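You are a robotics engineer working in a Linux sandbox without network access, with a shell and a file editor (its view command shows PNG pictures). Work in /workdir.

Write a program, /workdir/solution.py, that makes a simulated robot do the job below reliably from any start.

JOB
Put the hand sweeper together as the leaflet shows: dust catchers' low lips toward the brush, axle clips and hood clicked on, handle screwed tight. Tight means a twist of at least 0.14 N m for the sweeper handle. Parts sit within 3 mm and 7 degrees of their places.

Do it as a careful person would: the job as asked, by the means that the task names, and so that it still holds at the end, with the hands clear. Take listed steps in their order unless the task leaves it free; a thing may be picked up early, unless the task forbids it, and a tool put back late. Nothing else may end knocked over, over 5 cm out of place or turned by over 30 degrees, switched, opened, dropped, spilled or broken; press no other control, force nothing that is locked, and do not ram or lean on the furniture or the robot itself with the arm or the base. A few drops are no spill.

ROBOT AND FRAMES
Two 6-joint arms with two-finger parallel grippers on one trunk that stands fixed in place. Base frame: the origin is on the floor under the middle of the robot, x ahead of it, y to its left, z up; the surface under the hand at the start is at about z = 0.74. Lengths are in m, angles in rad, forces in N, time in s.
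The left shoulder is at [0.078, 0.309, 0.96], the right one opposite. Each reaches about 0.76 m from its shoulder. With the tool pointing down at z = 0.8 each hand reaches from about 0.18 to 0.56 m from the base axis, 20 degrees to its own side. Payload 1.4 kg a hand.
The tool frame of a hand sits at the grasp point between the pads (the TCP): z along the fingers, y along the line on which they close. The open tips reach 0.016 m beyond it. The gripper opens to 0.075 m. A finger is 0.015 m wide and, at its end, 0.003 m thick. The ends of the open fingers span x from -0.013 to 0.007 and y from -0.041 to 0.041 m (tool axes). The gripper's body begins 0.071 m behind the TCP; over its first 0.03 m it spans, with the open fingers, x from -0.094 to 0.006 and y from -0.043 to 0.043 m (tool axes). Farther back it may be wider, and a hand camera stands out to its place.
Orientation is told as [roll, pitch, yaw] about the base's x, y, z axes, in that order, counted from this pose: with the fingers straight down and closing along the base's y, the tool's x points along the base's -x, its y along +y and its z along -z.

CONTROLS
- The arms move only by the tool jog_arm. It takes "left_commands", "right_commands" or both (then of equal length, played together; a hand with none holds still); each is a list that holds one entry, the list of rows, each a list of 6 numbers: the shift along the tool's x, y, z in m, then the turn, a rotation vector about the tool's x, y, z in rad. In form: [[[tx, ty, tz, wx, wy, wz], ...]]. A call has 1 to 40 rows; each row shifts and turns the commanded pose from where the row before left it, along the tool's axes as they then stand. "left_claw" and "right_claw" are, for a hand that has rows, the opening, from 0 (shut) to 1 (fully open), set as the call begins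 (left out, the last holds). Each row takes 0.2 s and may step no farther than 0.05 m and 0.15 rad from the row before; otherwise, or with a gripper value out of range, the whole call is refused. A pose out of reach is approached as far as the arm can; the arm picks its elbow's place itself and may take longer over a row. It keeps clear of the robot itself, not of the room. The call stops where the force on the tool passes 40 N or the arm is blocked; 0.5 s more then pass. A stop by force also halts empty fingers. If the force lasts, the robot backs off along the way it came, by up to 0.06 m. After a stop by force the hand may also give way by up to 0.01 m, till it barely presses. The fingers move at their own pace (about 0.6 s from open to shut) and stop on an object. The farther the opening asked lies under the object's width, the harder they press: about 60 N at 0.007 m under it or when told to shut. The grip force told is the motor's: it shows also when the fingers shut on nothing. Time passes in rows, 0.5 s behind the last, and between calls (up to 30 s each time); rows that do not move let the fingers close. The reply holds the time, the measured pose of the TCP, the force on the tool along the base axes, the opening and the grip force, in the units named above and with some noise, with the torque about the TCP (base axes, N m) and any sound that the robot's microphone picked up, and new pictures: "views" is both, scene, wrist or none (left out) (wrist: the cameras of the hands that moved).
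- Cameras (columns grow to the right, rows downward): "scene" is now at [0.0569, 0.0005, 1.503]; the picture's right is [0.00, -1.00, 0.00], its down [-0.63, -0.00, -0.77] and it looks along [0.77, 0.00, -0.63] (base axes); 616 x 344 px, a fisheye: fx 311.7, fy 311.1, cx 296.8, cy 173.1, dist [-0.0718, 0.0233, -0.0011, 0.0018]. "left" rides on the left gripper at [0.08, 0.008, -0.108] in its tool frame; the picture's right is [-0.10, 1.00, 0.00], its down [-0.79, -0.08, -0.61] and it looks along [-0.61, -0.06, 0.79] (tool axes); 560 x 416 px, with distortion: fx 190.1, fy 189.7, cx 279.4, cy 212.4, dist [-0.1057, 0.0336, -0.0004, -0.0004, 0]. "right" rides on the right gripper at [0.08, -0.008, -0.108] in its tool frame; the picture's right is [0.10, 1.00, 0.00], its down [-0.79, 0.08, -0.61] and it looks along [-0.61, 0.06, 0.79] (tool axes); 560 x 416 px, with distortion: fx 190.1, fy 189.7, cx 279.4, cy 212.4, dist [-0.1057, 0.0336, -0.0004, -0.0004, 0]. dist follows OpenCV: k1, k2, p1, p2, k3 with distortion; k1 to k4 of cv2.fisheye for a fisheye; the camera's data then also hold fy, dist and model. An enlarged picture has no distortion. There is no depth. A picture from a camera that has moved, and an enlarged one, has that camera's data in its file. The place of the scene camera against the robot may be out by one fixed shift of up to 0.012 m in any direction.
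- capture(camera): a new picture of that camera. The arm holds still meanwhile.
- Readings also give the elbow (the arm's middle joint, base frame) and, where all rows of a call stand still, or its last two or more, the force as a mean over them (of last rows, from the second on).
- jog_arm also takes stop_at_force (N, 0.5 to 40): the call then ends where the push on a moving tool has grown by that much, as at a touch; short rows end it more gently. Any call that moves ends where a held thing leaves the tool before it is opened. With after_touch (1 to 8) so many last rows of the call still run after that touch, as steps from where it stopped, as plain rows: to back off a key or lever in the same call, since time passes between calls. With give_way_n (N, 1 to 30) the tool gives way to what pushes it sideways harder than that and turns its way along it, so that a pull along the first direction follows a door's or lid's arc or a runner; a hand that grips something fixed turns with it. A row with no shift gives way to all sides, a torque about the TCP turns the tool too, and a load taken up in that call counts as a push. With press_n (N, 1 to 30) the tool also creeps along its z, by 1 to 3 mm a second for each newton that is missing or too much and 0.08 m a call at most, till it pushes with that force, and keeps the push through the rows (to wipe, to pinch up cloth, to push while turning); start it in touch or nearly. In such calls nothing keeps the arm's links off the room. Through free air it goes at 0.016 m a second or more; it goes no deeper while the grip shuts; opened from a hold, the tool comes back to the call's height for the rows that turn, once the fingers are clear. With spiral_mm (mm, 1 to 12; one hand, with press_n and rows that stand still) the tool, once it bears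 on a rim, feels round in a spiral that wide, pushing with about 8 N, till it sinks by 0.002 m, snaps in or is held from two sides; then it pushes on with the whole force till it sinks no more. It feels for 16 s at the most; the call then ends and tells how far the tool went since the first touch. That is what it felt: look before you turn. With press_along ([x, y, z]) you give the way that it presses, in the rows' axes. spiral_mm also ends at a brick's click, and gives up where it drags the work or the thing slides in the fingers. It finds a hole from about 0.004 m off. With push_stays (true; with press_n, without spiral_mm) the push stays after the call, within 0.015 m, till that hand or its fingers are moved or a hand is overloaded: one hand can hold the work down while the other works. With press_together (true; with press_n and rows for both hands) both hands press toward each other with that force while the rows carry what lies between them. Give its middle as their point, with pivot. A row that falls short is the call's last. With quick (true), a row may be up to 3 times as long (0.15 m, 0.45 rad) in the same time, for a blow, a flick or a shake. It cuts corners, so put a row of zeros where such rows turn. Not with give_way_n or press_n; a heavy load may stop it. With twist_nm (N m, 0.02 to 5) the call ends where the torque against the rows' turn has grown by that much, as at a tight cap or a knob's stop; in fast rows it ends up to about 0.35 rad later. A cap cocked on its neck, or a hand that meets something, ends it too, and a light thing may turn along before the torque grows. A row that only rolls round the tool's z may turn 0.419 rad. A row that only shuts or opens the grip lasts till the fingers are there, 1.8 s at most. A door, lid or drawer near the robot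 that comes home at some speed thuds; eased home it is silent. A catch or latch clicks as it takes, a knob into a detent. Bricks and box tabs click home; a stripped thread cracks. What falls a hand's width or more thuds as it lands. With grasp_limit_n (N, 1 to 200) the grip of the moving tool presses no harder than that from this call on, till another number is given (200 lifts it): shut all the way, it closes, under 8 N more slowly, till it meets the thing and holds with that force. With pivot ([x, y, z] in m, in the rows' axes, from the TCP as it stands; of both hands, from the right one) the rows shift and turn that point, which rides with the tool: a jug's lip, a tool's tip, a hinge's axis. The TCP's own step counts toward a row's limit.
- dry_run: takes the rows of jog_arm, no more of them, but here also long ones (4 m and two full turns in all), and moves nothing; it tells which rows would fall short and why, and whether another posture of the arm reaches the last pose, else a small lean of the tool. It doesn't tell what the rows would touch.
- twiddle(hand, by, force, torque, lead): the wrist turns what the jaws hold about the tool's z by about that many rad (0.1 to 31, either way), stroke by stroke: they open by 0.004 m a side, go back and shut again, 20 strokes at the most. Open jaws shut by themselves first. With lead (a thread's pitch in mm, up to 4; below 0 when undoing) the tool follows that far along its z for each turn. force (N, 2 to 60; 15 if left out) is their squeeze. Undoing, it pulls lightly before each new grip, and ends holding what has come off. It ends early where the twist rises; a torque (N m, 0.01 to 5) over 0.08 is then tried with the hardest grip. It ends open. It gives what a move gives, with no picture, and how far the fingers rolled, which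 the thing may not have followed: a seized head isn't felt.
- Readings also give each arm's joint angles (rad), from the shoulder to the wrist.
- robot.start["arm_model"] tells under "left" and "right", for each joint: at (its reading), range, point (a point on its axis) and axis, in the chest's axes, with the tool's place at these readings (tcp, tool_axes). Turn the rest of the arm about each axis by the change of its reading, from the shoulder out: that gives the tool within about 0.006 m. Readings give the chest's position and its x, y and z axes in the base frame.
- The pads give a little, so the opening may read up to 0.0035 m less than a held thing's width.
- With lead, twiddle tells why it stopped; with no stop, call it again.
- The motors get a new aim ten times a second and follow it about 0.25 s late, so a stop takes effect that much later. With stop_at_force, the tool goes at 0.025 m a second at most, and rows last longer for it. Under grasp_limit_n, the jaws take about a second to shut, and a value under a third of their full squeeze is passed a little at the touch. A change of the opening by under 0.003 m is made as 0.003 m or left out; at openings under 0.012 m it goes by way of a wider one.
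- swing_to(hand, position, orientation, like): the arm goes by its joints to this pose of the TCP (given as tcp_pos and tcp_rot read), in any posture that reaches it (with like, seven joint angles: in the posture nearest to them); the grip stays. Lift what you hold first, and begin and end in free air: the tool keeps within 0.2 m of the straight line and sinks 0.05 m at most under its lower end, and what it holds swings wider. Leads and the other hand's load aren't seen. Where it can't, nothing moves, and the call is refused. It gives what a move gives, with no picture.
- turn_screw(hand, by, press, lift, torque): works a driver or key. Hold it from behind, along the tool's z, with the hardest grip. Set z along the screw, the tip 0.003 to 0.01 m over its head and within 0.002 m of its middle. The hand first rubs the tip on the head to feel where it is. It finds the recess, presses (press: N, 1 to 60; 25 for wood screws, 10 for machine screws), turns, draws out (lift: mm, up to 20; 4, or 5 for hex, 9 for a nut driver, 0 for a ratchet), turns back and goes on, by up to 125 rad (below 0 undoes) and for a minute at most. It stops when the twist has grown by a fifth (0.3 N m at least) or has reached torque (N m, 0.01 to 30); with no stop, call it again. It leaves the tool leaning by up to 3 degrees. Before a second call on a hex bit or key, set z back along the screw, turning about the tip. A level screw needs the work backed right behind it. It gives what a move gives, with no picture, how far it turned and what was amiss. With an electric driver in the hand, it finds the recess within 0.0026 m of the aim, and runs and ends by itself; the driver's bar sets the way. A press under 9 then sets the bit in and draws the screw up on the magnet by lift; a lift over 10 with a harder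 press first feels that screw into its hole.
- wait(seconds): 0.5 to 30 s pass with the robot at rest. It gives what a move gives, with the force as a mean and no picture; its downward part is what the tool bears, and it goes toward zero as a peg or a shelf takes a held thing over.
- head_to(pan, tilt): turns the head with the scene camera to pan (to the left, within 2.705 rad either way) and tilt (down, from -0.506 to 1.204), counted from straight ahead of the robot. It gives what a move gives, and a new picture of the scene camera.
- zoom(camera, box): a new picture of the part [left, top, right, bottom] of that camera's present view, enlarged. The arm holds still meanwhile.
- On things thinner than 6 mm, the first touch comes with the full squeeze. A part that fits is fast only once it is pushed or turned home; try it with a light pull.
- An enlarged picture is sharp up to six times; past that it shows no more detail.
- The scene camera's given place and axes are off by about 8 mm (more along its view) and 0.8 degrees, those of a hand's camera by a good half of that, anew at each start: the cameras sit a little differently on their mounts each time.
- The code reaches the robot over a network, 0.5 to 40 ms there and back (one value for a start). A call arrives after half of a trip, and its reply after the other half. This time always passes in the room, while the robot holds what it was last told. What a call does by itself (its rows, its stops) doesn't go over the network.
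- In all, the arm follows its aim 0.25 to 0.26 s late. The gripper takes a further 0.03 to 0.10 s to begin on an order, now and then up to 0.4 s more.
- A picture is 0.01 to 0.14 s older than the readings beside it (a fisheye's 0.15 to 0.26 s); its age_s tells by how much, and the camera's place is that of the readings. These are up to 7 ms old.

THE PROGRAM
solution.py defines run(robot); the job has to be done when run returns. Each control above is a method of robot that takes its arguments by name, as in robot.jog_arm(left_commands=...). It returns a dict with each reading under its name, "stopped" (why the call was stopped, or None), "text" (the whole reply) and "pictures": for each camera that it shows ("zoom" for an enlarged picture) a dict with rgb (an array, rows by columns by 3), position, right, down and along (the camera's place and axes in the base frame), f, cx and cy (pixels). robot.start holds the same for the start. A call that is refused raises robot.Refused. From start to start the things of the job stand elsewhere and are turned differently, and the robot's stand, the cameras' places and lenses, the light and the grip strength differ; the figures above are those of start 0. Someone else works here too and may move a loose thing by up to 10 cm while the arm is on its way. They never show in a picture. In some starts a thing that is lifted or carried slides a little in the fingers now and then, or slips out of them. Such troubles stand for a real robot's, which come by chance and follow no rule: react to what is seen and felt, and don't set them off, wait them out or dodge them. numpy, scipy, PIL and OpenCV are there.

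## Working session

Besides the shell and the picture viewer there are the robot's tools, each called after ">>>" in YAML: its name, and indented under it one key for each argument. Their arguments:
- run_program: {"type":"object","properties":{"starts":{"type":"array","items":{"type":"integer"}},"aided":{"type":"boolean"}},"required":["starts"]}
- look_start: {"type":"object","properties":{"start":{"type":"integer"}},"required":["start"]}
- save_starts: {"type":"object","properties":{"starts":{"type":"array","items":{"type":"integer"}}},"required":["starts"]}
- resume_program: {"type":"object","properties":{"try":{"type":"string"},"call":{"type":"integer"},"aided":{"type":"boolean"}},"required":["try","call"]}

Start 0 reads:
time_s: 0.0
left_tcp_pos: [0.276, 0.4401, 0.9724]
left_tcp_rot: [0.008, 0.005, 0.002]
left_ft_force: [0.7, -0.1, 0.0]
left_wrist_torque: [0.02, -0.01, 0.01]
left_gripper_width: 0.0749
left_finger_force: 0.1
left_joint angles: [-0.489, 0.089, 0.0, 1.763, 1.29, 1.581, -0.487]
left_elbow: [0.098, 0.32, 1.2229]
right_tcp_pos: [0.2828, -0.1763, 0.9994]
right_tcp_rot: [0.011, -0.002, 0.004]
right_ft_force: [0.0, 0.0, 0.4]
right_wrist_torque: [0.0, 0.0, 0.04]
right_gripper_width: 0.0749
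right_finger_force: 0.1
right_joint angles: [0.429, 0.079, 0.0, 1.667, 1.389, 1.562, 0.426]
right_elbow: [0.0971, -0.283, 1.223]
chest position: [-0.0, 0.0001, 0.96]
chest axes: [[1.0, 0.0, 0.0], [0.0, 1.0, 0.0], [0.0, 0.0, 1.0]]
head pan, tilt: [0.005, 0.686]
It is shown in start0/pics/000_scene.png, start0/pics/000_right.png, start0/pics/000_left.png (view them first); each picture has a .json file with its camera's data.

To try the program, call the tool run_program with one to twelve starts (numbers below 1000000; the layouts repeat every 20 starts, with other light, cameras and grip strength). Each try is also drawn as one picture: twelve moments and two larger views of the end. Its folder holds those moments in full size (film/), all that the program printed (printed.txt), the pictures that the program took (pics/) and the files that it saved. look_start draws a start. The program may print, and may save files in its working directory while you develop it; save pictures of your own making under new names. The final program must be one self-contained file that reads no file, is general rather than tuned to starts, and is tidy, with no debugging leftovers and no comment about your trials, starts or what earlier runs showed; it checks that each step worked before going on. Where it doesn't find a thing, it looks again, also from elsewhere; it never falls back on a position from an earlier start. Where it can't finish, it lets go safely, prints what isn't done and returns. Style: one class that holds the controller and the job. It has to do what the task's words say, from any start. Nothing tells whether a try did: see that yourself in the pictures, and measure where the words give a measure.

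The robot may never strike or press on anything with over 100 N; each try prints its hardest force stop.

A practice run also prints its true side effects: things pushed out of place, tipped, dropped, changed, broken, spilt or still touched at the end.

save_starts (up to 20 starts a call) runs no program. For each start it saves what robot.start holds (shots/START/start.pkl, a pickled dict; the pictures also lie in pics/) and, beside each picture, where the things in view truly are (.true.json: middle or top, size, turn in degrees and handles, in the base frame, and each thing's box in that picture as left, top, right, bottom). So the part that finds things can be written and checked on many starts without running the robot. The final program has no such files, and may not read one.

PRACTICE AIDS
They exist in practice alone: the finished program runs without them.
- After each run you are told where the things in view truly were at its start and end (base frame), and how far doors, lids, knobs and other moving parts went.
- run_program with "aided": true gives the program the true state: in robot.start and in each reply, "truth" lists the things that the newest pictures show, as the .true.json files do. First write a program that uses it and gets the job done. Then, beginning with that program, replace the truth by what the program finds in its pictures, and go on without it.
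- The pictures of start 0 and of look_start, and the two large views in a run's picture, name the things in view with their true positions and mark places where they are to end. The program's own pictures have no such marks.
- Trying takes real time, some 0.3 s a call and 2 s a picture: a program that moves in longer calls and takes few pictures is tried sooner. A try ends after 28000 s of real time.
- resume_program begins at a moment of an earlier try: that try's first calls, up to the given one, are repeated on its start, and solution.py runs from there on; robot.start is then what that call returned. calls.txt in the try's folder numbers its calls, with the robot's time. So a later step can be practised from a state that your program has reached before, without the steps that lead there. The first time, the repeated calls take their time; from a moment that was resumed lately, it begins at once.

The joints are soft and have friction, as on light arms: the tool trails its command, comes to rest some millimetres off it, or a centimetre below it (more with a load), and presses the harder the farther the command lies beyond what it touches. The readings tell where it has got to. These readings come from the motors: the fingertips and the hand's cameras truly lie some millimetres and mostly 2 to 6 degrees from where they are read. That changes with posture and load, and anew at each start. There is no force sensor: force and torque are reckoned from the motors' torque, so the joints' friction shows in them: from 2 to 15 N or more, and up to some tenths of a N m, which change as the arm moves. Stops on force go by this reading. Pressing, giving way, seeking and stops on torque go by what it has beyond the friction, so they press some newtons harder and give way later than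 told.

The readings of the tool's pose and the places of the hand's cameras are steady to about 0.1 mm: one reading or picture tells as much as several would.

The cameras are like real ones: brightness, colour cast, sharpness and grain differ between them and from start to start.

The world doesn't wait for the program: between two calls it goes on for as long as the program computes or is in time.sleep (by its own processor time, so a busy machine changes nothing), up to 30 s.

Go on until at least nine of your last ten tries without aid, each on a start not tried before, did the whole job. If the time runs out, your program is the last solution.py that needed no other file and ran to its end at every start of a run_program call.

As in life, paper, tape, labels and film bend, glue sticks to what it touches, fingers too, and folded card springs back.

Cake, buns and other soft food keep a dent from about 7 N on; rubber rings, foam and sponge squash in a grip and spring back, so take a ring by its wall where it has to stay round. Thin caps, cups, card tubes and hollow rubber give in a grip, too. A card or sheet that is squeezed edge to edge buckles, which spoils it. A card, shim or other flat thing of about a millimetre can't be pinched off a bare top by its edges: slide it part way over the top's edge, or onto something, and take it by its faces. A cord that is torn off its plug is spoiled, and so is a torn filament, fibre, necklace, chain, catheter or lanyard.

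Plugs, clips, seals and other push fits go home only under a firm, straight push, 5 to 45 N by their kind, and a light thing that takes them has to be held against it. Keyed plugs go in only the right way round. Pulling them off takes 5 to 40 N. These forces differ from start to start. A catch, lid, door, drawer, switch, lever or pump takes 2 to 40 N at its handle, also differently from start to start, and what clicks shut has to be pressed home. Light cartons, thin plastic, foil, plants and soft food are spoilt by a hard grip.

```bash
cd /workdir; ls -laR . | head -50; cat start0/pics/*.json; nproc; free -g; python3 -c "import numpy, scipy, cv2, PIL; print(numpy.__version__, scipy.__version__, cv2.__version__, PIL.__version__)"; pip list 2>/dev/null
```

```text
.:
total 16
drwxr-xr-x  4 agent agent 4096 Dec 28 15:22 .
drwxr-xr-x 22 root  root  4096 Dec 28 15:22 ..
drwxr-xr-x  2 agent agent 4096 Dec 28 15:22 pics
drwxr-xr-x  3 agent agent 4096 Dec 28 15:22 start0

./pics:
total 8
drwxr-xr-x 2 agent agent 4096 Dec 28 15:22 .
drwxr-xr-x 4 agent agent 4096 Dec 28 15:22 ..

./start0:
total 12
drwxr-xr-x 3 agent agent 4096 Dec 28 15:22 .
drwxr-xr-x 4 agent agent 4096 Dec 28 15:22 ..
drwxr-xr-x 2 agent agent 4096 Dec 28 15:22 pics

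./start0/pics:
total 944
drwxr-xr-x 2 agent agent   4096 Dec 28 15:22 .
drwxr-xr-x 3 agent agent   4096 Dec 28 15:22 ..
-rw-r--r-- 1 agent agent    276 Jan  1  1970 000_left.json
-rw-r--r-- 1 agent agent 309123 Jan  1  1970 000_left.png
-rw-r--r-- 1 agent agent    278 Jan  1  1970 000_right.json
-rw-r--r-- 1 agent agent 336016 Jan  1  1970 000_right.png
-rw-r--r-- 1 agent agent    271 Jan  1  1970 000_scene.json
-rw-r--r-- 1 agent agent 292092 Jan  1  1970 000_scene.png
{"position": [0.1966, 0.447, 1.08], "right": [0.0949, 0.9955, 0.0097], "down": [0.7903, -0.0812, 0.6073], "along": [0.6052, -0.0499, -0.7945], "f": 190.1, "cx": 279.4, "cy": 212.4, "fy": 189.7, "dist": [-0.1057, 0.0336, -0.0004, -0.0004, 0], "model": "radial", "age_s": 0.033}{"position": [0.2033, -0.1857, 1.1065], "right": [-0.1013, 0.9948, 0.012], "down": [0.7855, 0.0725, 0.6146], "along": [0.6106, 0.0717, -0.7887], "f": 190.1, "cx": 279.4, "cy": 212.4, "fy": 189.7, "dist": [-0.1057, 0.0336, -0.0004, -0.0004, 0], "model": "radial", "age_s": 0.024}{"position": [0.0569, 0.0005, 1.503], "right": [0.0046, -1.0, 0.0], "down": [-0.6338, -0.0029, -0.7735], "along": [0.7735, 0.0036, -0.6338], "f": 311.7, "cx": 296.8, "cy": 173.1, "fy": 311.1, "dist": [-0.0718, 0.0233, -0.0011, 0.0018], "model": "fisheye", "age_s": 0.174}2
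               total        used        free      shared  buff/cache   available
Mem:               3           0           3           0           0           3
Swap:              0           0           0
2.3.5 1.16.1 4.12.0 12.3.0
```

View /workdir/start0/pics/000_scene.png

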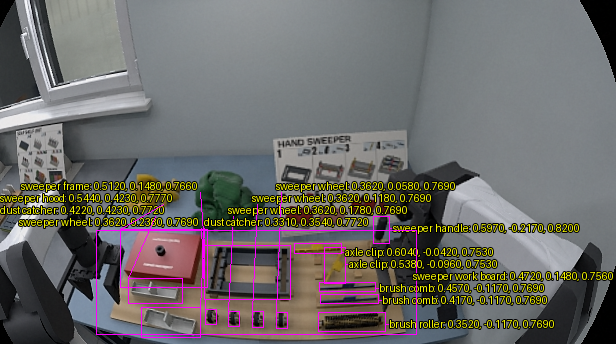

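View /workdir/start0/pics/000_right.png

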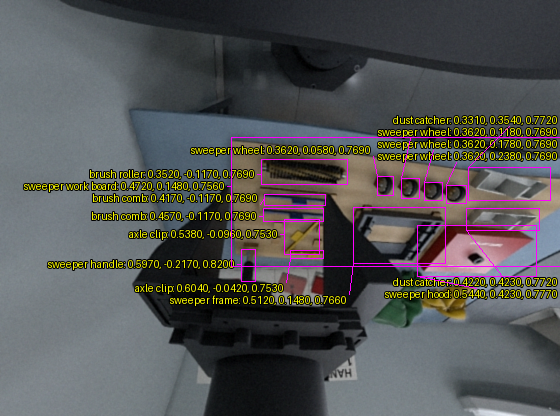

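View /workdir/start0/pics/000_left.png

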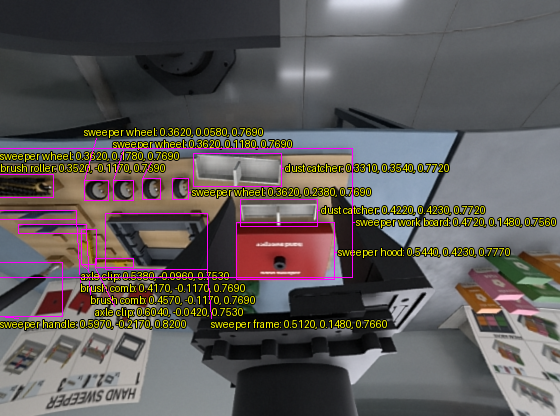

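>>> save_starts:
  starts: [0,1,2,3,4,5,6,7,8,9,10,11,12,13,14,15,16,17,18,19]

```text
shots/0: start.pkl, pics/000_scene.true.json, pics/000_right.true.json, pics/000_left.true.json
shots/1: start.pkl, pics/000_scene.true.json, pics/000_right.true.json, pics/000_left.true.json
shots/2: start.pkl, pics/000_scene.true.json, pics/000_right.true.json, pics/000_left.true.json
shots/3: start.pkl, pics/000_scene.true.json, pics/000_right.true.json, pics/000_left.true.json
shots/4: start.pkl, pics/000_scene.true.json, pics/000_right.true.json, pics/000_left.true.json
shots/5: start.pkl, pics/000_scene.true.json, pics/000_right.true.json, pics/000_left.true.json
shots/6: start.pkl, pics/000_scene.true.json, pics/000_right.true.json, pics/000_left.true.json
shots/7: start.pkl, pics/000_scene.true.json, pics/000_right.true.json, pics/000_left.true.json
shots/8: start.pkl, pics/000_scene.true.json, pics/000_right.true.json, pics/000_left.true.json
shots/9: start.pkl, pics/000_scene.true.json, pics/000_right.true.json, pics/000_left.true.json
shots/10: start.pkl, pics/000_scene.true.json, pics/000_right.true.json, pics/000_left.true.json
shots/11: start.pkl, pics/000_scene.true.json, pics/000_right.true.json, pics/000_left.true.json
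shots/12: start.pkl, pics/000_scene.true.json, pics/000_right.true.json, pics/000_left.true.json
shots/13: start.pkl, pics/000_scene.true.json, pics/000_right.true.json, pics/000_left.true.json
shots/14: start.pkl, pics/000_scene.true.json, pics/000_right.true.json, pics/000_left.true.json
shots/15: start.pkl, pics/000_scene.true.json, pics/000_right.true.json, pics/000_left.true.json
shots/16: start.pkl, pics/000_scene.true.json, pics/000_right.true.json, pics/000_left.true.json
shots/17: start.pkl, pics/000_scene.true.json, pics/000_right.true.json, pics/000_left.true.json
shots/18: start.pkl, pics/000_scene.true.json, pics/000_right.true.json, pics/000_left.true.json
shots/19: start.pkl, pics/000_scene.true.json, pics/000_right.true.json, pics/000_left.true.json
```

```bash
cd /workdir; ls shots/0 shots/0/pics; cat shots/0/pics/000_scene.true.json; echo; python3 -c "
import pickle
d=pickle.load(open('shots/0/start.pkl','rb'))
for k,v in d.items():
    if k=='pictures':
        for c,p in v.items():
            print(c,{a:(b.shape if a=='rgb' else b) for a,b in p.items()})
    else: print(k,':',v)
"
```

```text
shots/0:
pics
start.pkl

shots/0/pics:
000_left.json
000_left.png
000_left.true.json
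000_right.json
000_right.png
000_right.true.json
000_scene.json
000_scene.png
000_scene.true.json
{"time_s": 0.0, "things": [{"name": "brush roller", "centre": [0.352, -0.117, 0.769], "size": [0.037, 0.037, 0.169], "yaw": 0.0, "tilt": 90, "foot_top_z": [0.748, 0.791], "box": [318, 312, 385, 331]}, {"name": "sweeper wheel", "centre": [0.362, 0.238, 0.769], "size": [0.04, 0.04, 0.024], "yaw": 0.0, "tilt": 90, "foot_top_z": [0.747, 0.792], "box": [205, 309, 216, 324]}, {"name": "sweeper wheel", "centre": [0.362, 0.178, 0.769], "size": [0.04, 0.04, 0.024], "yaw": 0.0, "tilt": 90, "foot_top_z": [0.747, 0.792], "box": [228, 311, 239, 326]}, {"name": "sweeper wheel", "centre": [0.362, 0.118, 0.769], "size": [0.04, 0.04, 0.024], "yaw": 0.0, "tilt": 90, "foot_top_z": [0.747, 0.792], "box": [252, 311, 263, 327]}, {"name": "sweeper wheel", "centre": [0.362, 0.058, 0.769], "size": [0.04, 0.04, 0.024], "yaw": 0.0, "tilt": 90, "foot_top_z": [0.747, 0.792], "box": [276, 312, 287, 328]}, {"name": "brush comb", "centre": [0.417, -0.117, 0.769], "size": [0.151, 0.003, 0.036], "yaw": -90.0, "tilt": 0, "foot_top_z": [0.751, 0.787], "box": [320, 294, 378, 303]}, {"name": "brush comb", "centre": [0.457, -0.117, 0.769], "size": [0.151, 0.003, 0.036], "yaw": -90.0, "tilt": 0, "foot_top_z": [0.751, 0.787], "box": [319, 282, 375, 291]}, {"name": "dust catcher", "centre": [0.331, 0.354, 0.772], "size": [0.15, 0.041, 0.046], "yaw": 84.0, "tilt": 0, "foot_top_z": [0.749, 0.795], "box": [141, 307, 200, 337]}, {"name": "dust catcher", "centre": [0.422, 0.423, 0.772], "size": [0.15, 0.041, 0.046], "yaw": -90.0, "tilt": 0, "foot_top_z": [0.749, 0.795], "box": [128, 278, 182, 303]}, {"name": "axle clip", "centre": [0.538, -0.096, 0.753], "size": [0.01, 0.136, 0.028], "yaw": -118.0, "tilt": 96, "foot_top_z":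 [0.747, 0.76], "box": [324, 247, 345, 283]}, {"name": "axle clip", "centre": [0.604, -0.042, 0.753], "size": [0.01, 0.136, 0.028], "yaw": 2.0, "tilt": 96, "foot_top_z": [0.747, 0.76], "box": [294, 243, 341, 253]}, {"name": "sweeper hood", "centre": [0.544, 0.423, 0.777], "size": [0.227, 0.159, 0.056], "yaw": -90.0, "tilt": 0, "foot_top_z": [0.749, 0.805], "box": [120, 229, 207, 287]}, {"name": "sweeper handle", "centre": [0.597, -0.217, 0.82], "size": [0.027, 0.027, 0.134], "yaw": -90.0, "tilt": 0, "foot_top_z": [0.753, 0.887], "box": [373, 216, 389, 243]}, {"name": "sweeper work board", "centre": [0.472, 0.148, 0.756], "size": [0.82, 0.32, 0.032], "yaw": -90.0, "tilt": 0, "foot_top_z": [0.74, 0.771], "box": [96, 230, 416, 334]}, {"name": "sweeper frame", "centre": [0.512, 0.148, 0.766], "size": [0.22, 0.152, 0.034], "yaw": -90.0, "tilt": 0, "foot_top_z": [0.749, 0.783], "box": [204, 245, 290, 299]}]}
stopped : None
text : time_s: 0.0
left_tcp_pos: [0.276, 0.4401, 0.9724]
left_tcp_rot: [0.008, 0.005, 0.002]
left_ft_force: [0.7, -0.1, 0.0]
left_wrist_torque: [0.02, -0.01, 0.01]
left_gripper_width: 0.0749
left_finger_force: 0.1
left_joint angles: [-0.489, 0.089, 0.0, 1.763, 1.29, 1.581, -0.487]
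left_elbow: [0.098, 0.32, 1.2229]
right_tcp_pos: [0.2828, -0.1763, 0.9994]
right_tcp_rot: [0.011, -0.002, 0.004]
right_ft_force: [0.0, 0.0, 0.4]
right_wrist_torque: [0.0, 0.0, 0.04]
right_gripper_width: 0.0749
right_finger_force: 0.1
right_joint angles: [0.429, 0.079, 0.0, 1.667, 1.389, 1.562, 0.426]
right_elbow: [0.0971, -0.283, 1.223]
chest position: [-0.0, 0.0001, 0.96]
chest axes: [[1.0, 0.0, 0.0], [0.0, 1.0, 0.0], [0.0, 0.0, 1.0]]
head pan, tilt: [0.005, 0.686]
time_s : 0.0
left_tcp_pos : [0.276, 0.4401, 0.9724]
left_tcp_rot : [0.008, 0.005, 0.002]
left_ft_force : [0.7, -0.1, 0.0]
left_wrist_torque : [0.02, -0.01, 0.01]
left_gripper_width : 0.0749
left_finger_force : 0.1
left_joint angles : [-0.489, 0.089, 0.0, 1.763, 1.29, 1.581, -0.487]
left_elbow : [0.098, 0.32, 1.2229]
right_tcp_pos : [0.2828, -0.1763, 0.9994]
right_tcp_rot : [0.011, -0.002, 0.004]
right_ft_force : [0.0, 0.0, 0.4]
right_wrist_torque : [0.0, 0.0, 0.04]
right_gripper_width : 0.0749
right_finger_force : 0.1
right_joint angles : [0.429, 0.079, 0.0, 1.667, 1.389, 1.562, 0.426]
right_elbow : [0.0971, -0.283, 1.223]
chest position : [-0.0, 0.0001, 0.96]
chest axes : [[1.0, 0.0, 0.0], [0.0, 1.0, 0.0], [0.0, 0.0, 1.0]]
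head pan, tilt : [0.005, 0.686]
scene {'position': array([5.690e-02, 5.000e-04, 1.503e+00]), 'right': array([ 0.0046, -1.    ,  0.    ]), 'down': array([-0.6338, -0.0029, -0.7735]), 'along': array([ 0.7735,  0.0036, -0.6338]), 'f': 311.7, 'cx': 296.8, 'cy': 173.1, 'fy': 311.1, 'dist': array([-0.0718,  0.0233, -0.0011,  0.0018]), 'model': 'fisheye', 'age_s': 0.174, 'rgb': (344, 616, 3)}
right {'position': array([ 0.2033, -0.1857,  1.1065]), 'right': array([-0.1013,  0.9948,  0.012 ]), 'down': array([0.7855, 0.0725, 0.6146]), 'along': array([ 0.6106,  0.0717, -0.7887]), 'f': 190.1, 'cx': 279.4, 'cy': 212.4, 'fy': 189.7, 'dist': array([-0.1057,  0.0336, -0.0004, -0.0004,  0.    ]), 'model': 'radial', 'age_s': 0.024, 'rgb': (416, 560, 3)}
left {'position': array([0.1966, 0.447 , 1.08  ]), 'right': array([0.0949, 0.9955, 0.0097]), 'down': array([ 0.7903, -0.0812,  0.6073]), 'along': array([ 0.6052, -0.0499, -0.7945]), 'f': 190.1, 'cx': 279.4, 'cy': 212.4, 'fy': 189.7, 'dist': array([-0.1057,  0.0336, -0.0004, -0.0004,  0.    ]), 'model': 'radial', 'age_s': 0.033, 'rgb': (416, 560, 3)}
arm_model : {'left': {'at': [-0.48887, 0.08919, 0.0, 1.76313, 1.28927, 1.58092, -0.48712], 'range': [[-2.58309, 3.01942], [-1.53589, 2.05949], [0.0, 0.0], [0.03491, 3.05433], [-1.53589, 1.53589], [0.03491, 3.10669], [-2.05949, 2.05949]], 'point': [[0.06, 0.3, -0.0409], [0.0777, 0.3094, 0.0], [0.0777, 0.3094, 0.0], [0.0984, 0.3204, 0.263], [0.3209, 0.4388, 0.2525], [0.3558, 0.4574, 0.1785], [0.3208, 0.4391, 0.1432]], 'axis': [[0.0, 0.0, -1.0], [-0.4697, 0.8828, 0.0], [0.0, 0.0, 0.0], [-0.4697, 0.8828, 0.0], [-0.4697, 0.8828, 0.0], [0.8828, 0.4697, 0.0], [0.0047, -0.009, 0.9999]], 'slides': [False, False, False, False, False, False, False], 'tcp': [0.2761, 0.4402, 0.0124], 'tool_axes': [[-1.0, -0.0019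, 0.0047], [-0.0018, 1.0, 0.009], [-0.0047, 0.009, -0.9999]]}, 'right': {'at': [0.42883, 0.07871, 0.0, 1.66661, 1.38928, 1.56172, 0.42603], 'range': [[-2.58309, 3.01942], [-1.53589, 2.05949], [0.0, 0.0], [0.03491, 3.05433], [-1.53589, 1.53589], [0.03491, 3.10669], [-2.05949, 2.05949]], 'point': [[0.06, -0.3, -0.0409], [0.0782, -0.2917, 0.0], [0.0782, -0.2917, 0.0], [0.097, -0.283, 0.2632], [0.3259, -0.1784, 0.2797], [0.3623, -0.1617, 0.206], [0.3265, -0.1778, 0.1704]], 'axis': [[0.0, 0.0, 1.0], [-0.4159, 0.9094, 0.0], [0.0, 0.0, 0.0], [-0.4159, 0.9094, 0.0], [-0.4159, 0.9094, 0.0], [-0.9094, -0.4159, -0.0069], [0.0025, 0.0112, -0.9999]], 'slides': [False, False, False, False, False, False, False], 'tcp': [0.2828, -0.1764, 0.0393], 'tool_axes': [[-1.0, -0.003, -0.0025], [-0.003, 0.9999, 0.0111], [0.0025, 0.0112, -0.9999]]}}
```

```bash
cd /workdir; python3 -c "
from PIL import Image
ims=[Image.open(f'shots/{i}/pics/000_scene.png') for i in range(20)]
for k in range(2):
    W=Image.new('RGB',(616*3,344*4))
    for j,im in enumerate(ims[k*10:k*10+10]):
        W.paste(im,((j%3)*616,(j//3)*344))
    W.save(f'pics/m{k}.png')
"
```

```text
(no output)
```

View /workdir/pics/m0.png

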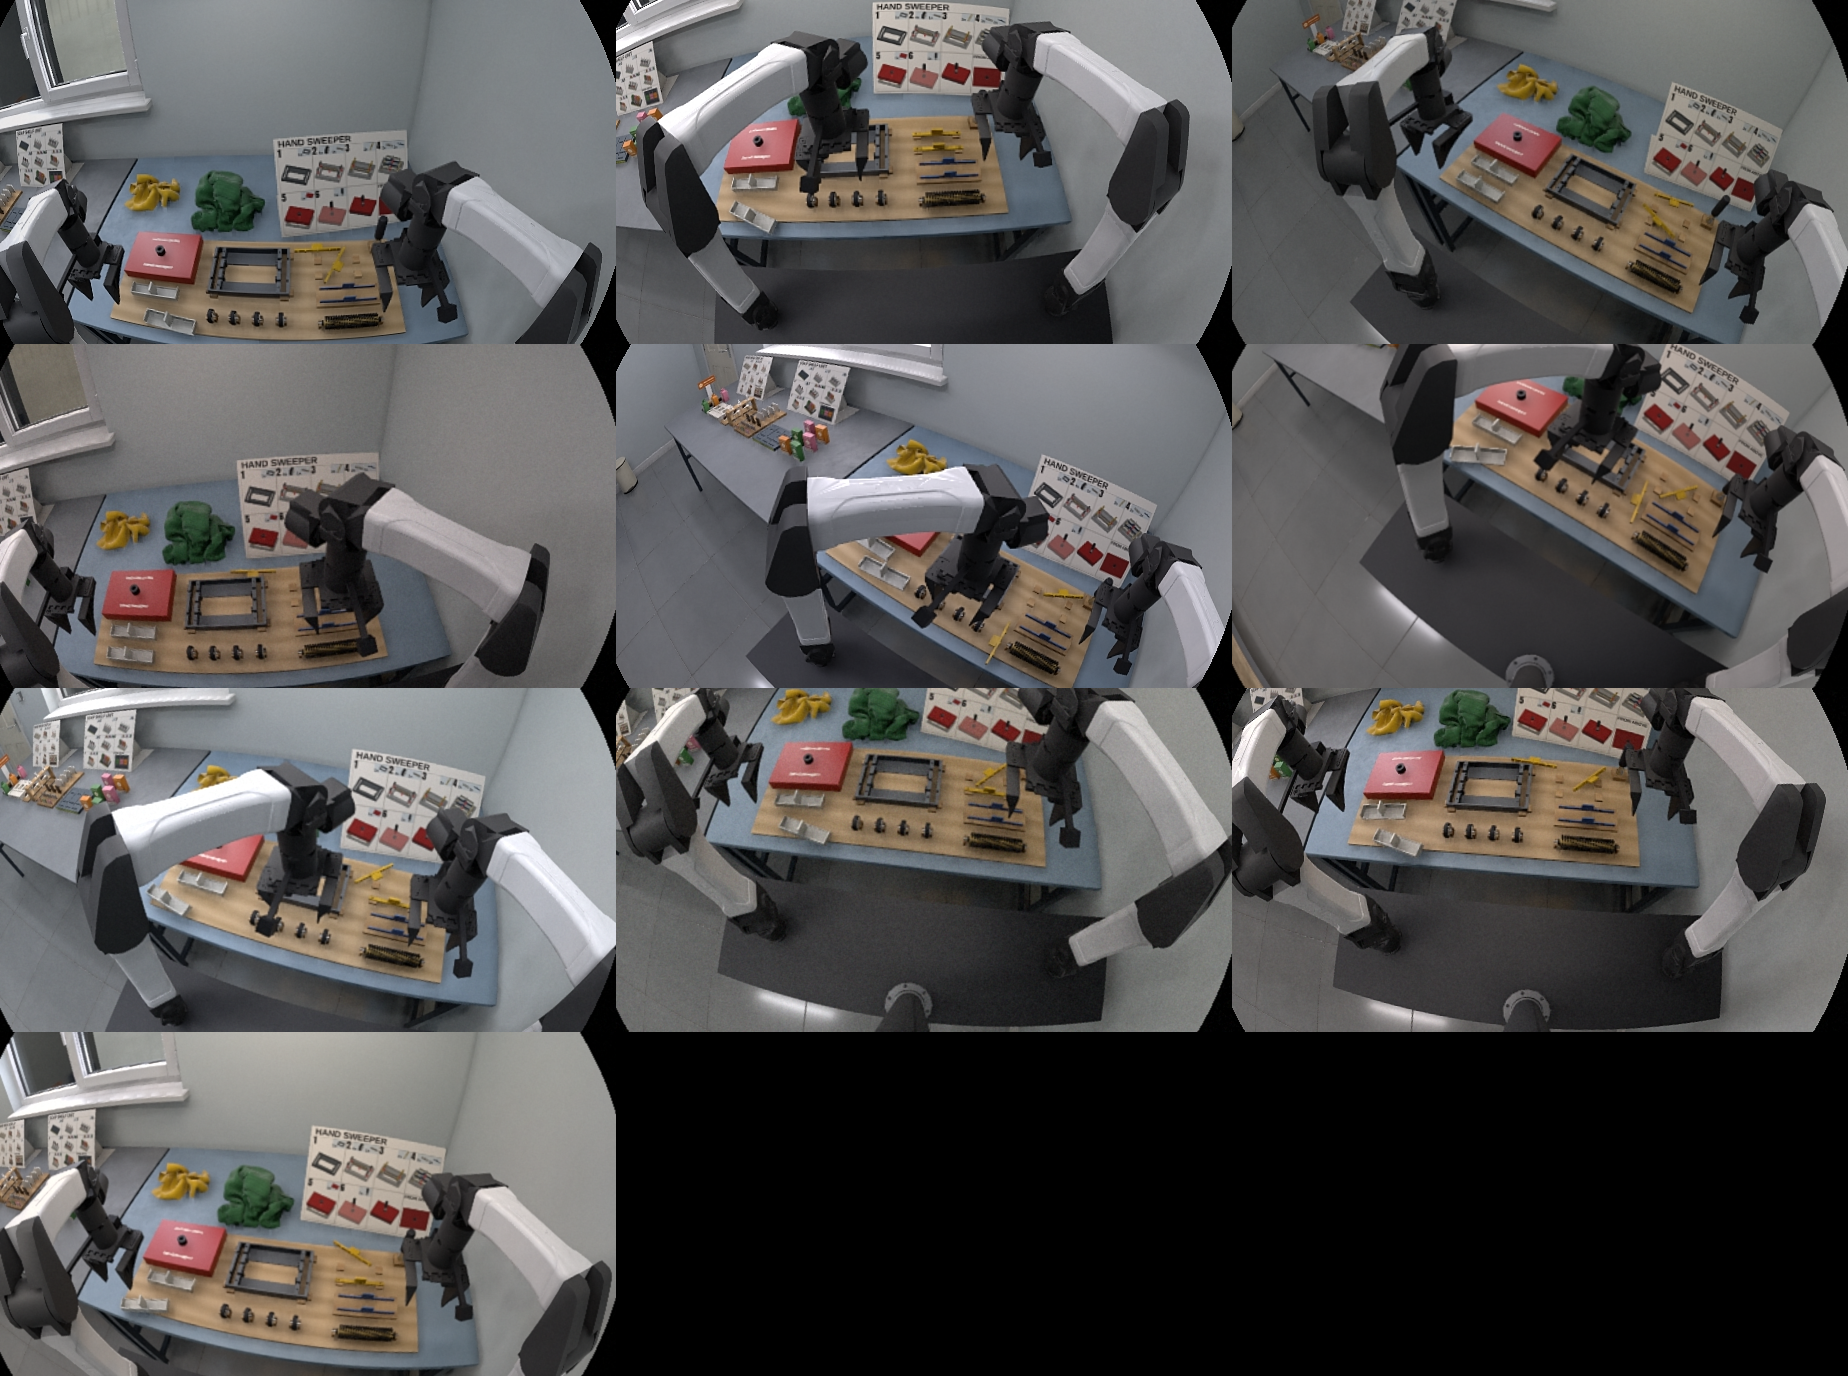

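```bash
cd /workdir; python3 -c "
import json
for i in range(20):
    d=json.load(open(f'shots/{i}/pics/000_scene.true.json'))
    print('---',i)
    for t in d['things']:
        if i<5 or t['name'] in('sweeper work board','sweeper hood','sweeper handle','sweeper frame'):
            print(t['name'],t['centre'],t['size'],t['yaw'],t['tilt'],t['foot_top_z'])
"
```

```text
--- 0
brush roller [0.352, -0.117, 0.769] [0.037, 0.037, 0.169] 0.0 90 [0.748, 0.791]
sweeper wheel [0.362, 0.238, 0.769] [0.04, 0.04, 0.024] 0.0 90 [0.747, 0.792]
sweeper wheel [0.362, 0.178, 0.769] [0.04, 0.04, 0.024] 0.0 90 [0.747, 0.792]
sweeper wheel [0.362, 0.118, 0.769] [0.04, 0.04, 0.024] 0.0 90 [0.747, 0.792]
sweeper wheel [0.362, 0.058, 0.769] [0.04, 0.04, 0.024] 0.0 90 [0.747, 0.792]
brush comb [0.417, -0.117, 0.769] [0.151, 0.003, 0.036] -90.0 0 [0.751, 0.787]
brush comb [0.457, -0.117, 0.769] [0.151, 0.003, 0.036] -90.0 0 [0.751, 0.787]
dust catcher [0.331, 0.354, 0.772] [0.15, 0.041, 0.046] 84.0 0 [0.749, 0.795]
dust catcher [0.422, 0.423, 0.772] [0.15, 0.041, 0.046] -90.0 0 [0.749, 0.795]
axle clip [0.538, -0.096, 0.753] [0.01, 0.136, 0.028] -118.0 96 [0.747, 0.76]
axle clip [0.604, -0.042, 0.753] [0.01, 0.136, 0.028] 2.0 96 [0.747, 0.76]
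sweeper hood [0.544, 0.423, 0.777] [0.227, 0.159, 0.056] -90.0 0 [0.749, 0.805]
sweeper handle [0.597, -0.217, 0.82] [0.027, 0.027, 0.134] -90.0 0 [0.753, 0.887]
sweeper work board [0.472, 0.148, 0.756] [0.82, 0.32, 0.032] -90.0 0 [0.74, 0.771]
sweeper frame [0.512, 0.148, 0.766] [0.22, 0.152, 0.034] -90.0 0 [0.749, 0.783]
--- 1
brush roller [0.352, -0.117, 0.769] [0.037, 0.037, 0.169] 0.0 90 [0.748, 0.791]
sweeper wheel [0.362, 0.238, 0.769] [0.04, 0.04, 0.024] 0.0 90 [0.747, 0.792]
sweeper wheel [0.362, 0.178, 0.769] [0.04, 0.04, 0.024] 0.0 90 [0.747, 0.792]
sweeper wheel [0.362, 0.118, 0.769] [0.04, 0.04, 0.024] 0.0 90 [0.747, 0.792]
sweeper wheel [0.362, 0.058, 0.769] [0.04, 0.04, 0.024] 0.0 90 [0.747, 0.792]
brush comb [0.417, -0.117, 0.769] [0.151, 0.003, 0.036] -90.0 0 [0.751, 0.787]
brush comb [0.457, -0.117, 0.769] [0.151, 0.003, 0.036] -90.0 0 [0.751, 0.787]
dust catcher [0.321, 0.41, 0.772] [0.15, 0.041, 0.046] -112.0 0 [0.749, 0.795]
dust catcher [0.422, 0.423, 0.772] [0.15, 0.041, 0.046] -90.0 0 [0.749, 0.795]
axle clip [0.507, -0.097, 0.768] [0.01, 0.136, 0.028] 0.0 0 [0.754, 0.782]
axle clip [0.557, -0.097, 0.768] [0.01, 0.136, 0.028] 0.0 0 [0.754, 0.782]
sweeper hood [0.544, 0.423, 0.777] [0.227, 0.159, 0.056] -90.0 0 [0.749, 0.805]
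sweeper handle [0.597, -0.217, 0.82] [0.027, 0.027, 0.134] -90.0 0 [0.753, 0.887]
sweeper work board [0.472, 0.148, 0.756] [0.82, 0.32, 0.032] -90.0 0 [0.74, 0.771]
sweeper frame [0.512, 0.148, 0.766] [0.22, 0.152, 0.034] -90.0 0 [0.749, 0.783]
--- 2
brush roller [0.402, -0.117, 0.769] [0.037, 0.037, 0.169] 0.0 90 [0.748, 0.791]
sweeper wheel [0.412, 0.238, 0.769] [0.04, 0.04, 0.024] 0.0 90 [0.747, 0.792]
sweeper wheel [0.412, 0.178, 0.769] [0.04, 0.04, 0.024] 0.0 90 [0.747, 0.792]
sweeper wheel [0.412, 0.118, 0.769] [0.04, 0.04, 0.024] 0.0 90 [0.747, 0.792]
sweeper wheel [0.412, 0.058, 0.769] [0.04, 0.04, 0.024] 0.0 90 [0.747, 0.792]
brush comb [0.467, -0.117, 0.769] [0.151, 0.003, 0.036] -90.0 0 [0.751, 0.787]
brush comb [0.507, -0.117, 0.769] [0.151, 0.003, 0.036] -90.0 0 [0.751, 0.787]
dust catcher [0.4, 0.423, 0.772] [0.15, 0.041, 0.046] -90.0 0 [0.749, 0.795]
dust catcher [0.472, 0.423, 0.772] [0.15, 0.041, 0.046] -90.0 0 [0.749, 0.795]
axle clip [0.566, -0.064, 0.759] [0.01, 0.136, 0.028] -24.0 58 [0.747, 0.771]
axle clip [0.661, -0.092, 0.753] [0.01, 0.136, 0.028] -168.0 96 [0.747, 0.76]
sweeper hood [0.594, 0.423, 0.777] [0.227, 0.159, 0.056] -90.0 0 [0.749, 0.805]
sweeper handle [0.647, -0.217, 0.82] [0.027, 0.027, 0.134] -90.0 0 [0.753, 0.887]
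--- 3
brush roller [0.302, -0.117, 0.769] [0.037, 0.037, 0.169] 0.0 90 [0.748, 0.791]
sweeper wheel [0.312, 0.238, 0.769] [0.04, 0.04, 0.024] 0.0 90 [0.747, 0.792]
sweeper wheel [0.312, 0.178, 0.769] [0.04, 0.04, 0.024] 0.0 90 [0.747, 0.792]
sweeper wheel [0.312, 0.118, 0.769] [0.04, 0.04, 0.024] 0.0 90 [0.747, 0.792]
sweeper wheel [0.312, 0.058, 0.769] [0.04, 0.04, 0.024] 0.0 90 [0.747, 0.792]
brush comb [0.367, -0.117, 0.769] [0.151, 0.003, 0.036] -90.0 0 [0.751, 0.787]
brush comb [0.407, -0.117, 0.769] [0.151, 0.003, 0.036] -90.0 0 [0.751, 0.787]
dust catcher [0.3, 0.423, 0.772] [0.15, 0.041, 0.046] -90.0 0 [0.749, 0.795]
dust catcher [0.372, 0.423, 0.772] [0.15, 0.041, 0.046] -90.0 0 [0.749, 0.795]
axle clip [0.565, 0.071, 0.753] [0.01, 0.136, 0.028] 176.0 96 [0.747, 0.76]
axle clip [0.557, -0.122, 0.753] [0.01, 0.136, 0.028] 26.0 96 [0.747, 0.76]
sweeper hood [0.494, 0.423, 0.777] [0.227, 0.159, 0.056] -90.0 0 [0.749, 0.805]
sweeper handle [0.547, -0.217, 0.82] [0.027, 0.027, 0.134] -90.0 0 [0.753, 0.887]
sweeper work board [0.422, 0.148, 0.756] [0.82, 0.32, 0.032] -90.0 0 [0.74, 0.771]
sweeper frame [0.462, 0.148, 0.766] [0.22, 0.152, 0.034] -90.0 0 [0.749, 0.783]
--- 4
brush roller [0.352, -0.117, 0.769] [0.037, 0.037, 0.169] 0.0 90 [0.748, 0.791]
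sweeper wheel [0.362, 0.238, 0.769] [0.04, 0.04, 0.024] 0.0 90 [0.747, 0.792]
sweeper wheel [0.362, 0.178, 0.769] [0.04, 0.04, 0.024] 0.0 90 [0.747, 0.792]
sweeper wheel [0.362, 0.118, 0.769] [0.04, 0.04, 0.024] 0.0 90 [0.747, 0.792]
sweeper wheel [0.362, 0.058, 0.769] [0.04, 0.04, 0.024] 0.0 90 [0.747, 0.792]
brush comb [0.417, -0.117, 0.769] [0.151, 0.003, 0.036] -90.0 0 [0.751, 0.787]
brush comb [0.457, -0.117, 0.769] [0.151, 0.003, 0.036] -90.0 0 [0.751, 0.787]
dust catcher [0.356, 0.359, 0.772] [0.15, 0.041, 0.046] 96.0 0 [0.749, 0.795]
dust catcher [0.418, 0.453, 0.772] [0.15, 0.041, 0.046] 89.0 0 [0.749, 0.795]
axle clip [0.35, -0.004, 0.753] [0.01, 0.136, 0.028] 91.0 96 [0.747, 0.76]
axle clip [0.587, -0.123, 0.753] [0.01, 0.136, 0.028] 25.0 96 [0.747, 0.76]
sweeper hood [0.544, 0.423, 0.777] [0.227, 0.159, 0.056] -90.0 0 [0.749, 0.805]
sweeper handle [0.597, -0.217, 0.82] [0.027, 0.027, 0.134] -90.0 0 [0.753, 0.887]
sweeper work board [0.472, 0.148, 0.756] [0.82, 0.32, 0.032] -90.0 0 [0.74, 0.771]
sweeper frame [0.512, 0.148, 0.766] [0.22, 0.152, 0.034] -90.0 0 [0.749, 0.783]
--- 5
sweeper hood [0.544, 0.423, 0.777] [0.227, 0.159, 0.056] -90.0 0 [0.749, 0.805]
sweeper handle [0.597, -0.217, 0.82] [0.027, 0.027, 0.134] -90.0 0 [0.753, 0.887]
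sweeper work board [0.472, 0.148, 0.756] [0.82, 0.32, 0.032] -90.0 0 [0.74, 0.771]
sweeper frame [0.512, 0.148, 0.766] [0.22, 0.152, 0.034] -90.0 0 [0.749, 0.783]
--- 6
sweeper hood [0.544, 0.423, 0.777] [0.227, 0.159, 0.056] -90.0 0 [0.749, 0.805]
sweeper handle [0.597, -0.217, 0.82] [0.027, 0.027, 0.134] -90.0 0 [0.753, 0.887]
sweeper work board [0.472, 0.148, 0.756] [0.82, 0.32, 0.032] -90.0 0 [0.74, 0.771]
sweeper frame [0.512, 0.148, 0.766] [0.22, 0.152, 0.034] -90.0 0 [0.749, 0.783]
--- 7
sweeper hood [0.544, 0.373, 0.777] [0.227, 0.159, 0.056] -90.0 0 [0.749, 0.805]
sweeper handle [0.597, -0.267, 0.82] [0.027, 0.027, 0.134] -90.0 0 [0.753, 0.887]
sweeper work board [0.472, 0.098, 0.756] [0.82, 0.32, 0.032] -90.0 0 [0.74, 0.771]
sweeper frame [0.512, 0.098, 0.766] [0.22, 0.152, 0.034] -90.0 0 [0.749, 0.783]
--- 8
sweeper hood [0.544, 0.423, 0.777] [0.227, 0.159, 0.056] -90.0 0 [0.749, 0.805]
sweeper handle [0.597, -0.217, 0.82] [0.027, 0.027, 0.134] -90.0 0 [0.753, 0.887]
sweeper work board [0.472, 0.148, 0.756] [0.82, 0.32, 0.032] -90.0 0 [0.74, 0.771]
--- 9
sweeper hood [0.544, 0.423, 0.777] [0.227, 0.159, 0.056] -90.0 0 [0.749, 0.805]
sweeper handle [0.597, -0.217, 0.82] [0.027, 0.027, 0.134] -90.0 0 [0.753, 0.887]
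sweeper work board [0.472, 0.148, 0.756] [0.82, 0.32, 0.032] -90.0 0 [0.74, 0.771]
sweeper frame [0.512, 0.148, 0.766] [0.22, 0.152, 0.034] -90.0 0 [0.749, 0.783]
--- 10
sweeper hood [0.494, 0.373, 0.777] [0.227, 0.159, 0.056] -90.0 0 [0.749, 0.805]
sweeper handle [0.547, -0.267, 0.82] [0.027, 0.027, 0.134] -90.0 0 [0.753, 0.887]
sweeper work board [0.422, 0.098, 0.756] [0.82, 0.32, 0.032] -90.0 0 [0.74, 0.771]
sweeper frame [0.462, 0.098, 0.766] [0.22, 0.152, 0.034] -90.0 0 [0.749, 0.783]
--- 11
sweeper hood [0.547, 0.443, 0.777] [0.227, 0.159, 0.056] 94.0 0 [0.749, 0.805]
sweeper handle [0.597, -0.267, 0.82] [0.027, 0.027, 0.134] -90.0 0 [0.753, 0.887]
sweeper work board [0.472, 0.098, 0.756] [0.82, 0.32, 0.032] -90.0 0 [0.74, 0.771]
sweeper frame [0.512, 0.098, 0.766] [0.22, 0.152, 0.034] -90.0 0 [0.749, 0.783]
--- 12
sweeper hood [0.494, 0.423, 0.777] [0.227, 0.159, 0.056] -90.0 0 [0.749, 0.805]
sweeper handle [0.547, -0.217, 0.82] [0.027, 0.027, 0.134] -90.0 0 [0.753, 0.887]
sweeper work board [0.422, 0.148, 0.756] [0.82, 0.32, 0.032] -90.0 0 [0.74, 0.771]
sweeper frame [0.462, 0.148, 0.766] [0.22, 0.152, 0.034] -90.0 0 [0.749, 0.783]
--- 13
sweeper hood [0.537, 0.445, 0.775] [0.227, 0.159, 0.056] -81.0 3 [0.74, 0.811]
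sweeper handle [0.547, -0.267, 0.82] [0.027, 0.027, 0.134] -90.0 0 [0.753, 0.887]
sweeper work board [0.422, 0.098, 0.756] [0.82, 0.32, 0.032] -90.0 0 [0.74, 0.771]
sweeper frame [0.462, 0.098, 0.766] [0.22, 0.152, 0.034] -90.0 0 [0.749, 0.783]
--- 14
sweeper hood [0.542, 0.484, 0.777] [0.227, 0.159, 0.056] 88.0 0 [0.749, 0.805]
sweeper handle [0.597, -0.217, 0.82] [0.027, 0.027, 0.134] -90.0 0 [0.753, 0.887]
sweeper work board [0.472, 0.148, 0.756] [0.82, 0.32, 0.032] -90.0 0 [0.74, 0.771]
sweeper frame [0.512, 0.148, 0.766] [0.22, 0.152, 0.034] -90.0 0 [0.749, 0.783]
--- 15
sweeper hood [0.494, 0.373, 0.777] [0.227, 0.159, 0.056] -90.0 0 [0.749, 0.805]
sweeper handle [0.547, -0.267, 0.82] [0.027, 0.027, 0.134] -90.0 0 [0.753, 0.887]
sweeper work board [0.422, 0.098, 0.756] [0.82, 0.32, 0.032] -90.0 0 [0.74, 0.771]
sweeper frame [0.462, 0.098, 0.766] [0.22, 0.152, 0.034] -90.0 0 [0.749, 0.783]
--- 16
sweeper hood [0.587, 0.429, 0.777] [0.227, 0.159, 0.056] 16.0 0 [0.749, 0.805]
sweeper handle [0.597, -0.267, 0.82] [0.027, 0.027, 0.134] -90.0 0 [0.753, 0.887]
sweeper work board [0.472, 0.098, 0.756] [0.82, 0.32, 0.032] -90.0 0 [0.74, 0.771]
sweeper frame [0.512, 0.098, 0.766] [0.22, 0.152, 0.034] -90.0 0 [0.749, 0.783]
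--- 17
sweeper hood [0.494, 0.423, 0.777] [0.227, 0.159, 0.056] -90.0 0 [0.749, 0.805]
sweeper handle [0.547, -0.217, 0.82] [0.027, 0.027, 0.134] -90.0 0 [0.753, 0.887]
sweeper work board [0.422, 0.148, 0.756] [0.82, 0.32, 0.032] -90.0 0 [0.74, 0.771]
sweeper frame [0.462, 0.148, 0.766] [0.22, 0.152, 0.034] -90.0 0 [0.749, 0.783]
--- 18
sweeper hood [0.594, 0.423, 0.777] [0.227, 0.159, 0.056] -90.0 0 [0.749, 0.805]
sweeper handle [0.647, -0.217, 0.82] [0.027, 0.027, 0.134] -90.0 0 [0.753, 0.887]
sweeper work board [0.522, 0.148, 0.756] [0.82, 0.32, 0.032] -90.0 0 [0.74, 0.771]
--- 19
sweeper hood [0.519, 0.411, 0.777] [0.227, 0.159, 0.056] -83.0 3 [0.742, 0.811]
sweeper handle [0.547, -0.267, 0.82] [0.027, 0.027, 0.134] -90.0 0 [0.753, 0.887]
sweeper frame [0.462, 0.098, 0.766] [0.22, 0.152, 0.034] -90.0 0 [0.749, 0.783]
sweeper work board [0.422, 0.098, 0.756] [0.82, 0.32, 0.032] -90.0 0 [0.74, 0.771]
```

```bash
cd /workdir; python3 -c "
import json,pickle
for i in range(20):
    th={}
    for c in ('scene','left','right'):
        d=json.load(open(f'shots/{i}/pics/000_{c}.true.json'))
        for t in d['things']:
            th[(t['name'],tuple(t['centre']))]=t
    b=[t for t in th.values() if t['name']=='sweeper work board'][0]['centre']
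    s=pickle.load(open(f'shots/{i}/start.pkl','rb'))
    print('---',i,b,len(th),s['left_tcp_pos'],s['right_tcp_pos'],s['left_tcp_rot'],s['right_tcp_rot'],s['head pan, tilt'])
    for t in sorted(th.values(),key=lambda t:t['name']):
        if t['name'] in('sweeper hood','axle clip','dust catcher'):
            print('  ',t['name'],[round(a-c,3) for a,c in zip(t['centre'],b[:2]+[0])],t['yaw'],t['tilt'],t['foot_top_z'])
    print('  ',sorted([(t['name'][-5:],round(t['centre'][0]-b[0],3),round(t['centre'][1]-b[1],3),t['tilt']) for t in th.values() if t['name'] not in('sweeper hood','axle clip','dust catcher','sweeper work board')]))
"
```

```text
--- 0 [0.472, 0.148, 0.756] 15 [0.276, 0.4401, 0.9724] [0.2828, -0.1763, 0.9994] [0.008, 0.005, 0.002] [0.011, -0.002, 0.004] [0.005, 0.686]
   axle clip [0.066, -0.244, 0.753] -118.0 96 [0.747, 0.76]
   axle clip [0.132, -0.19, 0.753] 2.0 96 [0.747, 0.76]
   dust catcher [-0.141, 0.206, 0.772] 84.0 0 [0.749, 0.795]
   dust catcher [-0.05, 0.275, 0.772] -90.0 0 [0.749, 0.795]
   sweeper hood [0.072, 0.275, 0.777] -90.0 0 [0.749, 0.805]
   [(' comb', -0.055, -0.265, 0), (' comb', -0.015, -0.265, 0), ('andle', 0.125, -0.365, 0), ('frame', 0.04, 0.0, 0), ('oller', -0.12, -0.265, 90), ('wheel', -0.11, -0.09, 90), ('wheel', -0.11, -0.03, 90), ('wheel', -0.11, 0.03, 90), ('wheel', -0.11, 0.09, 90)]
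--- 1 [0.472, 0.148, 0.756] 15 [0.3119, 0.1162, 0.9746] [0.3431, -0.1939, 0.9743] [-0.01, -0.002, -0.003] [0.007, 0.0, 0.0] [-0.044, 1.042]
   axle clip [0.035, -0.245, 0.768] 0.0 0 [0.754, 0.782]
   axle clip [0.085, -0.245, 0.768] 0.0 0 [0.754, 0.782]
   dust catcher [-0.151, 0.262, 0.772] -112.0 0 [0.749, 0.795]
   dust catcher [-0.05, 0.275, 0.772] -90.0 0 [0.749, 0.795]
   sweeper hood [0.072, 0.275, 0.777] -90.0 0 [0.749, 0.805]
   [(' comb', -0.055, -0.265, 0), (' comb', -0.015, -0.265, 0), ('andle', 0.125, -0.365, 0), ('frame', 0.04, 0.0, 0), ('oller', -0.12, -0.265, 90), ('wheel', -0.11, -0.09, 90), ('wheel', -0.11, -0.03, 90), ('wheel', -0.11, 0.03, 90), ('wheel', -0.11, 0.09, 90)]Traceback (most recent call last):
  File "<string>", line 9, in <module>
    b=[t for t in th.values() if t['name']=='sweeper work board'][0]['centre']
      ~~~~~~~~~~~~~~~~~~~~~~~~~~~~~~~~~~~~~~~~~~~~~~~~~~~~~~~~~~~^^^
IndexError: list index out of range
```

>>> look_start:
  start: 1

```text
time_s: 0.0
left_tcp_pos: [0.3119, 0.1162, 0.9746]
left_tcp_rot: [-0.01, -0.002, -0.003]
left_ft_force: [-0.5, 0.6, -0.5]
left_wrist_torque: [-0.01, 0.01, -0.04]
left_gripper_width: 0.0749
left_finger_force: 0.1
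left_joint angles: [0.552, 0.288, 0.0, 1.517, 1.332, 1.562, 0.548]
left_elbow: [0.1409, 0.25, 1.213]
right_tcp_pos: [0.3431, -0.1939, 0.9743]
right_tcp_rot: [0.007, 0.0, 0.0]
right_ft_force: [0.3, -0.1, 0.1]
right_wrist_torque: [0.03, -0.02, 0.01]
right_gripper_width: 0.0749
right_finger_force: 0.1
right_joint angles: [0.311, 0.272, 0.0, 1.536, 1.33, 1.566, 0.311]
right_elbow: [0.1471, -0.2719, 1.214]
chest position: [0.0002, -0.0001, 0.96]
chest axes: [[1.0, 0.0, 0.0], [0.0, 1.0, 0.0], [0.0, 0.0, 1.0]]
head pan, tilt: [-0.044, 1.042]
pictures: runs/002_start1/pics/000_scene.png, runs/002_start1/pics/000_right.png, runs/002_start1/pics/000_left.png
```

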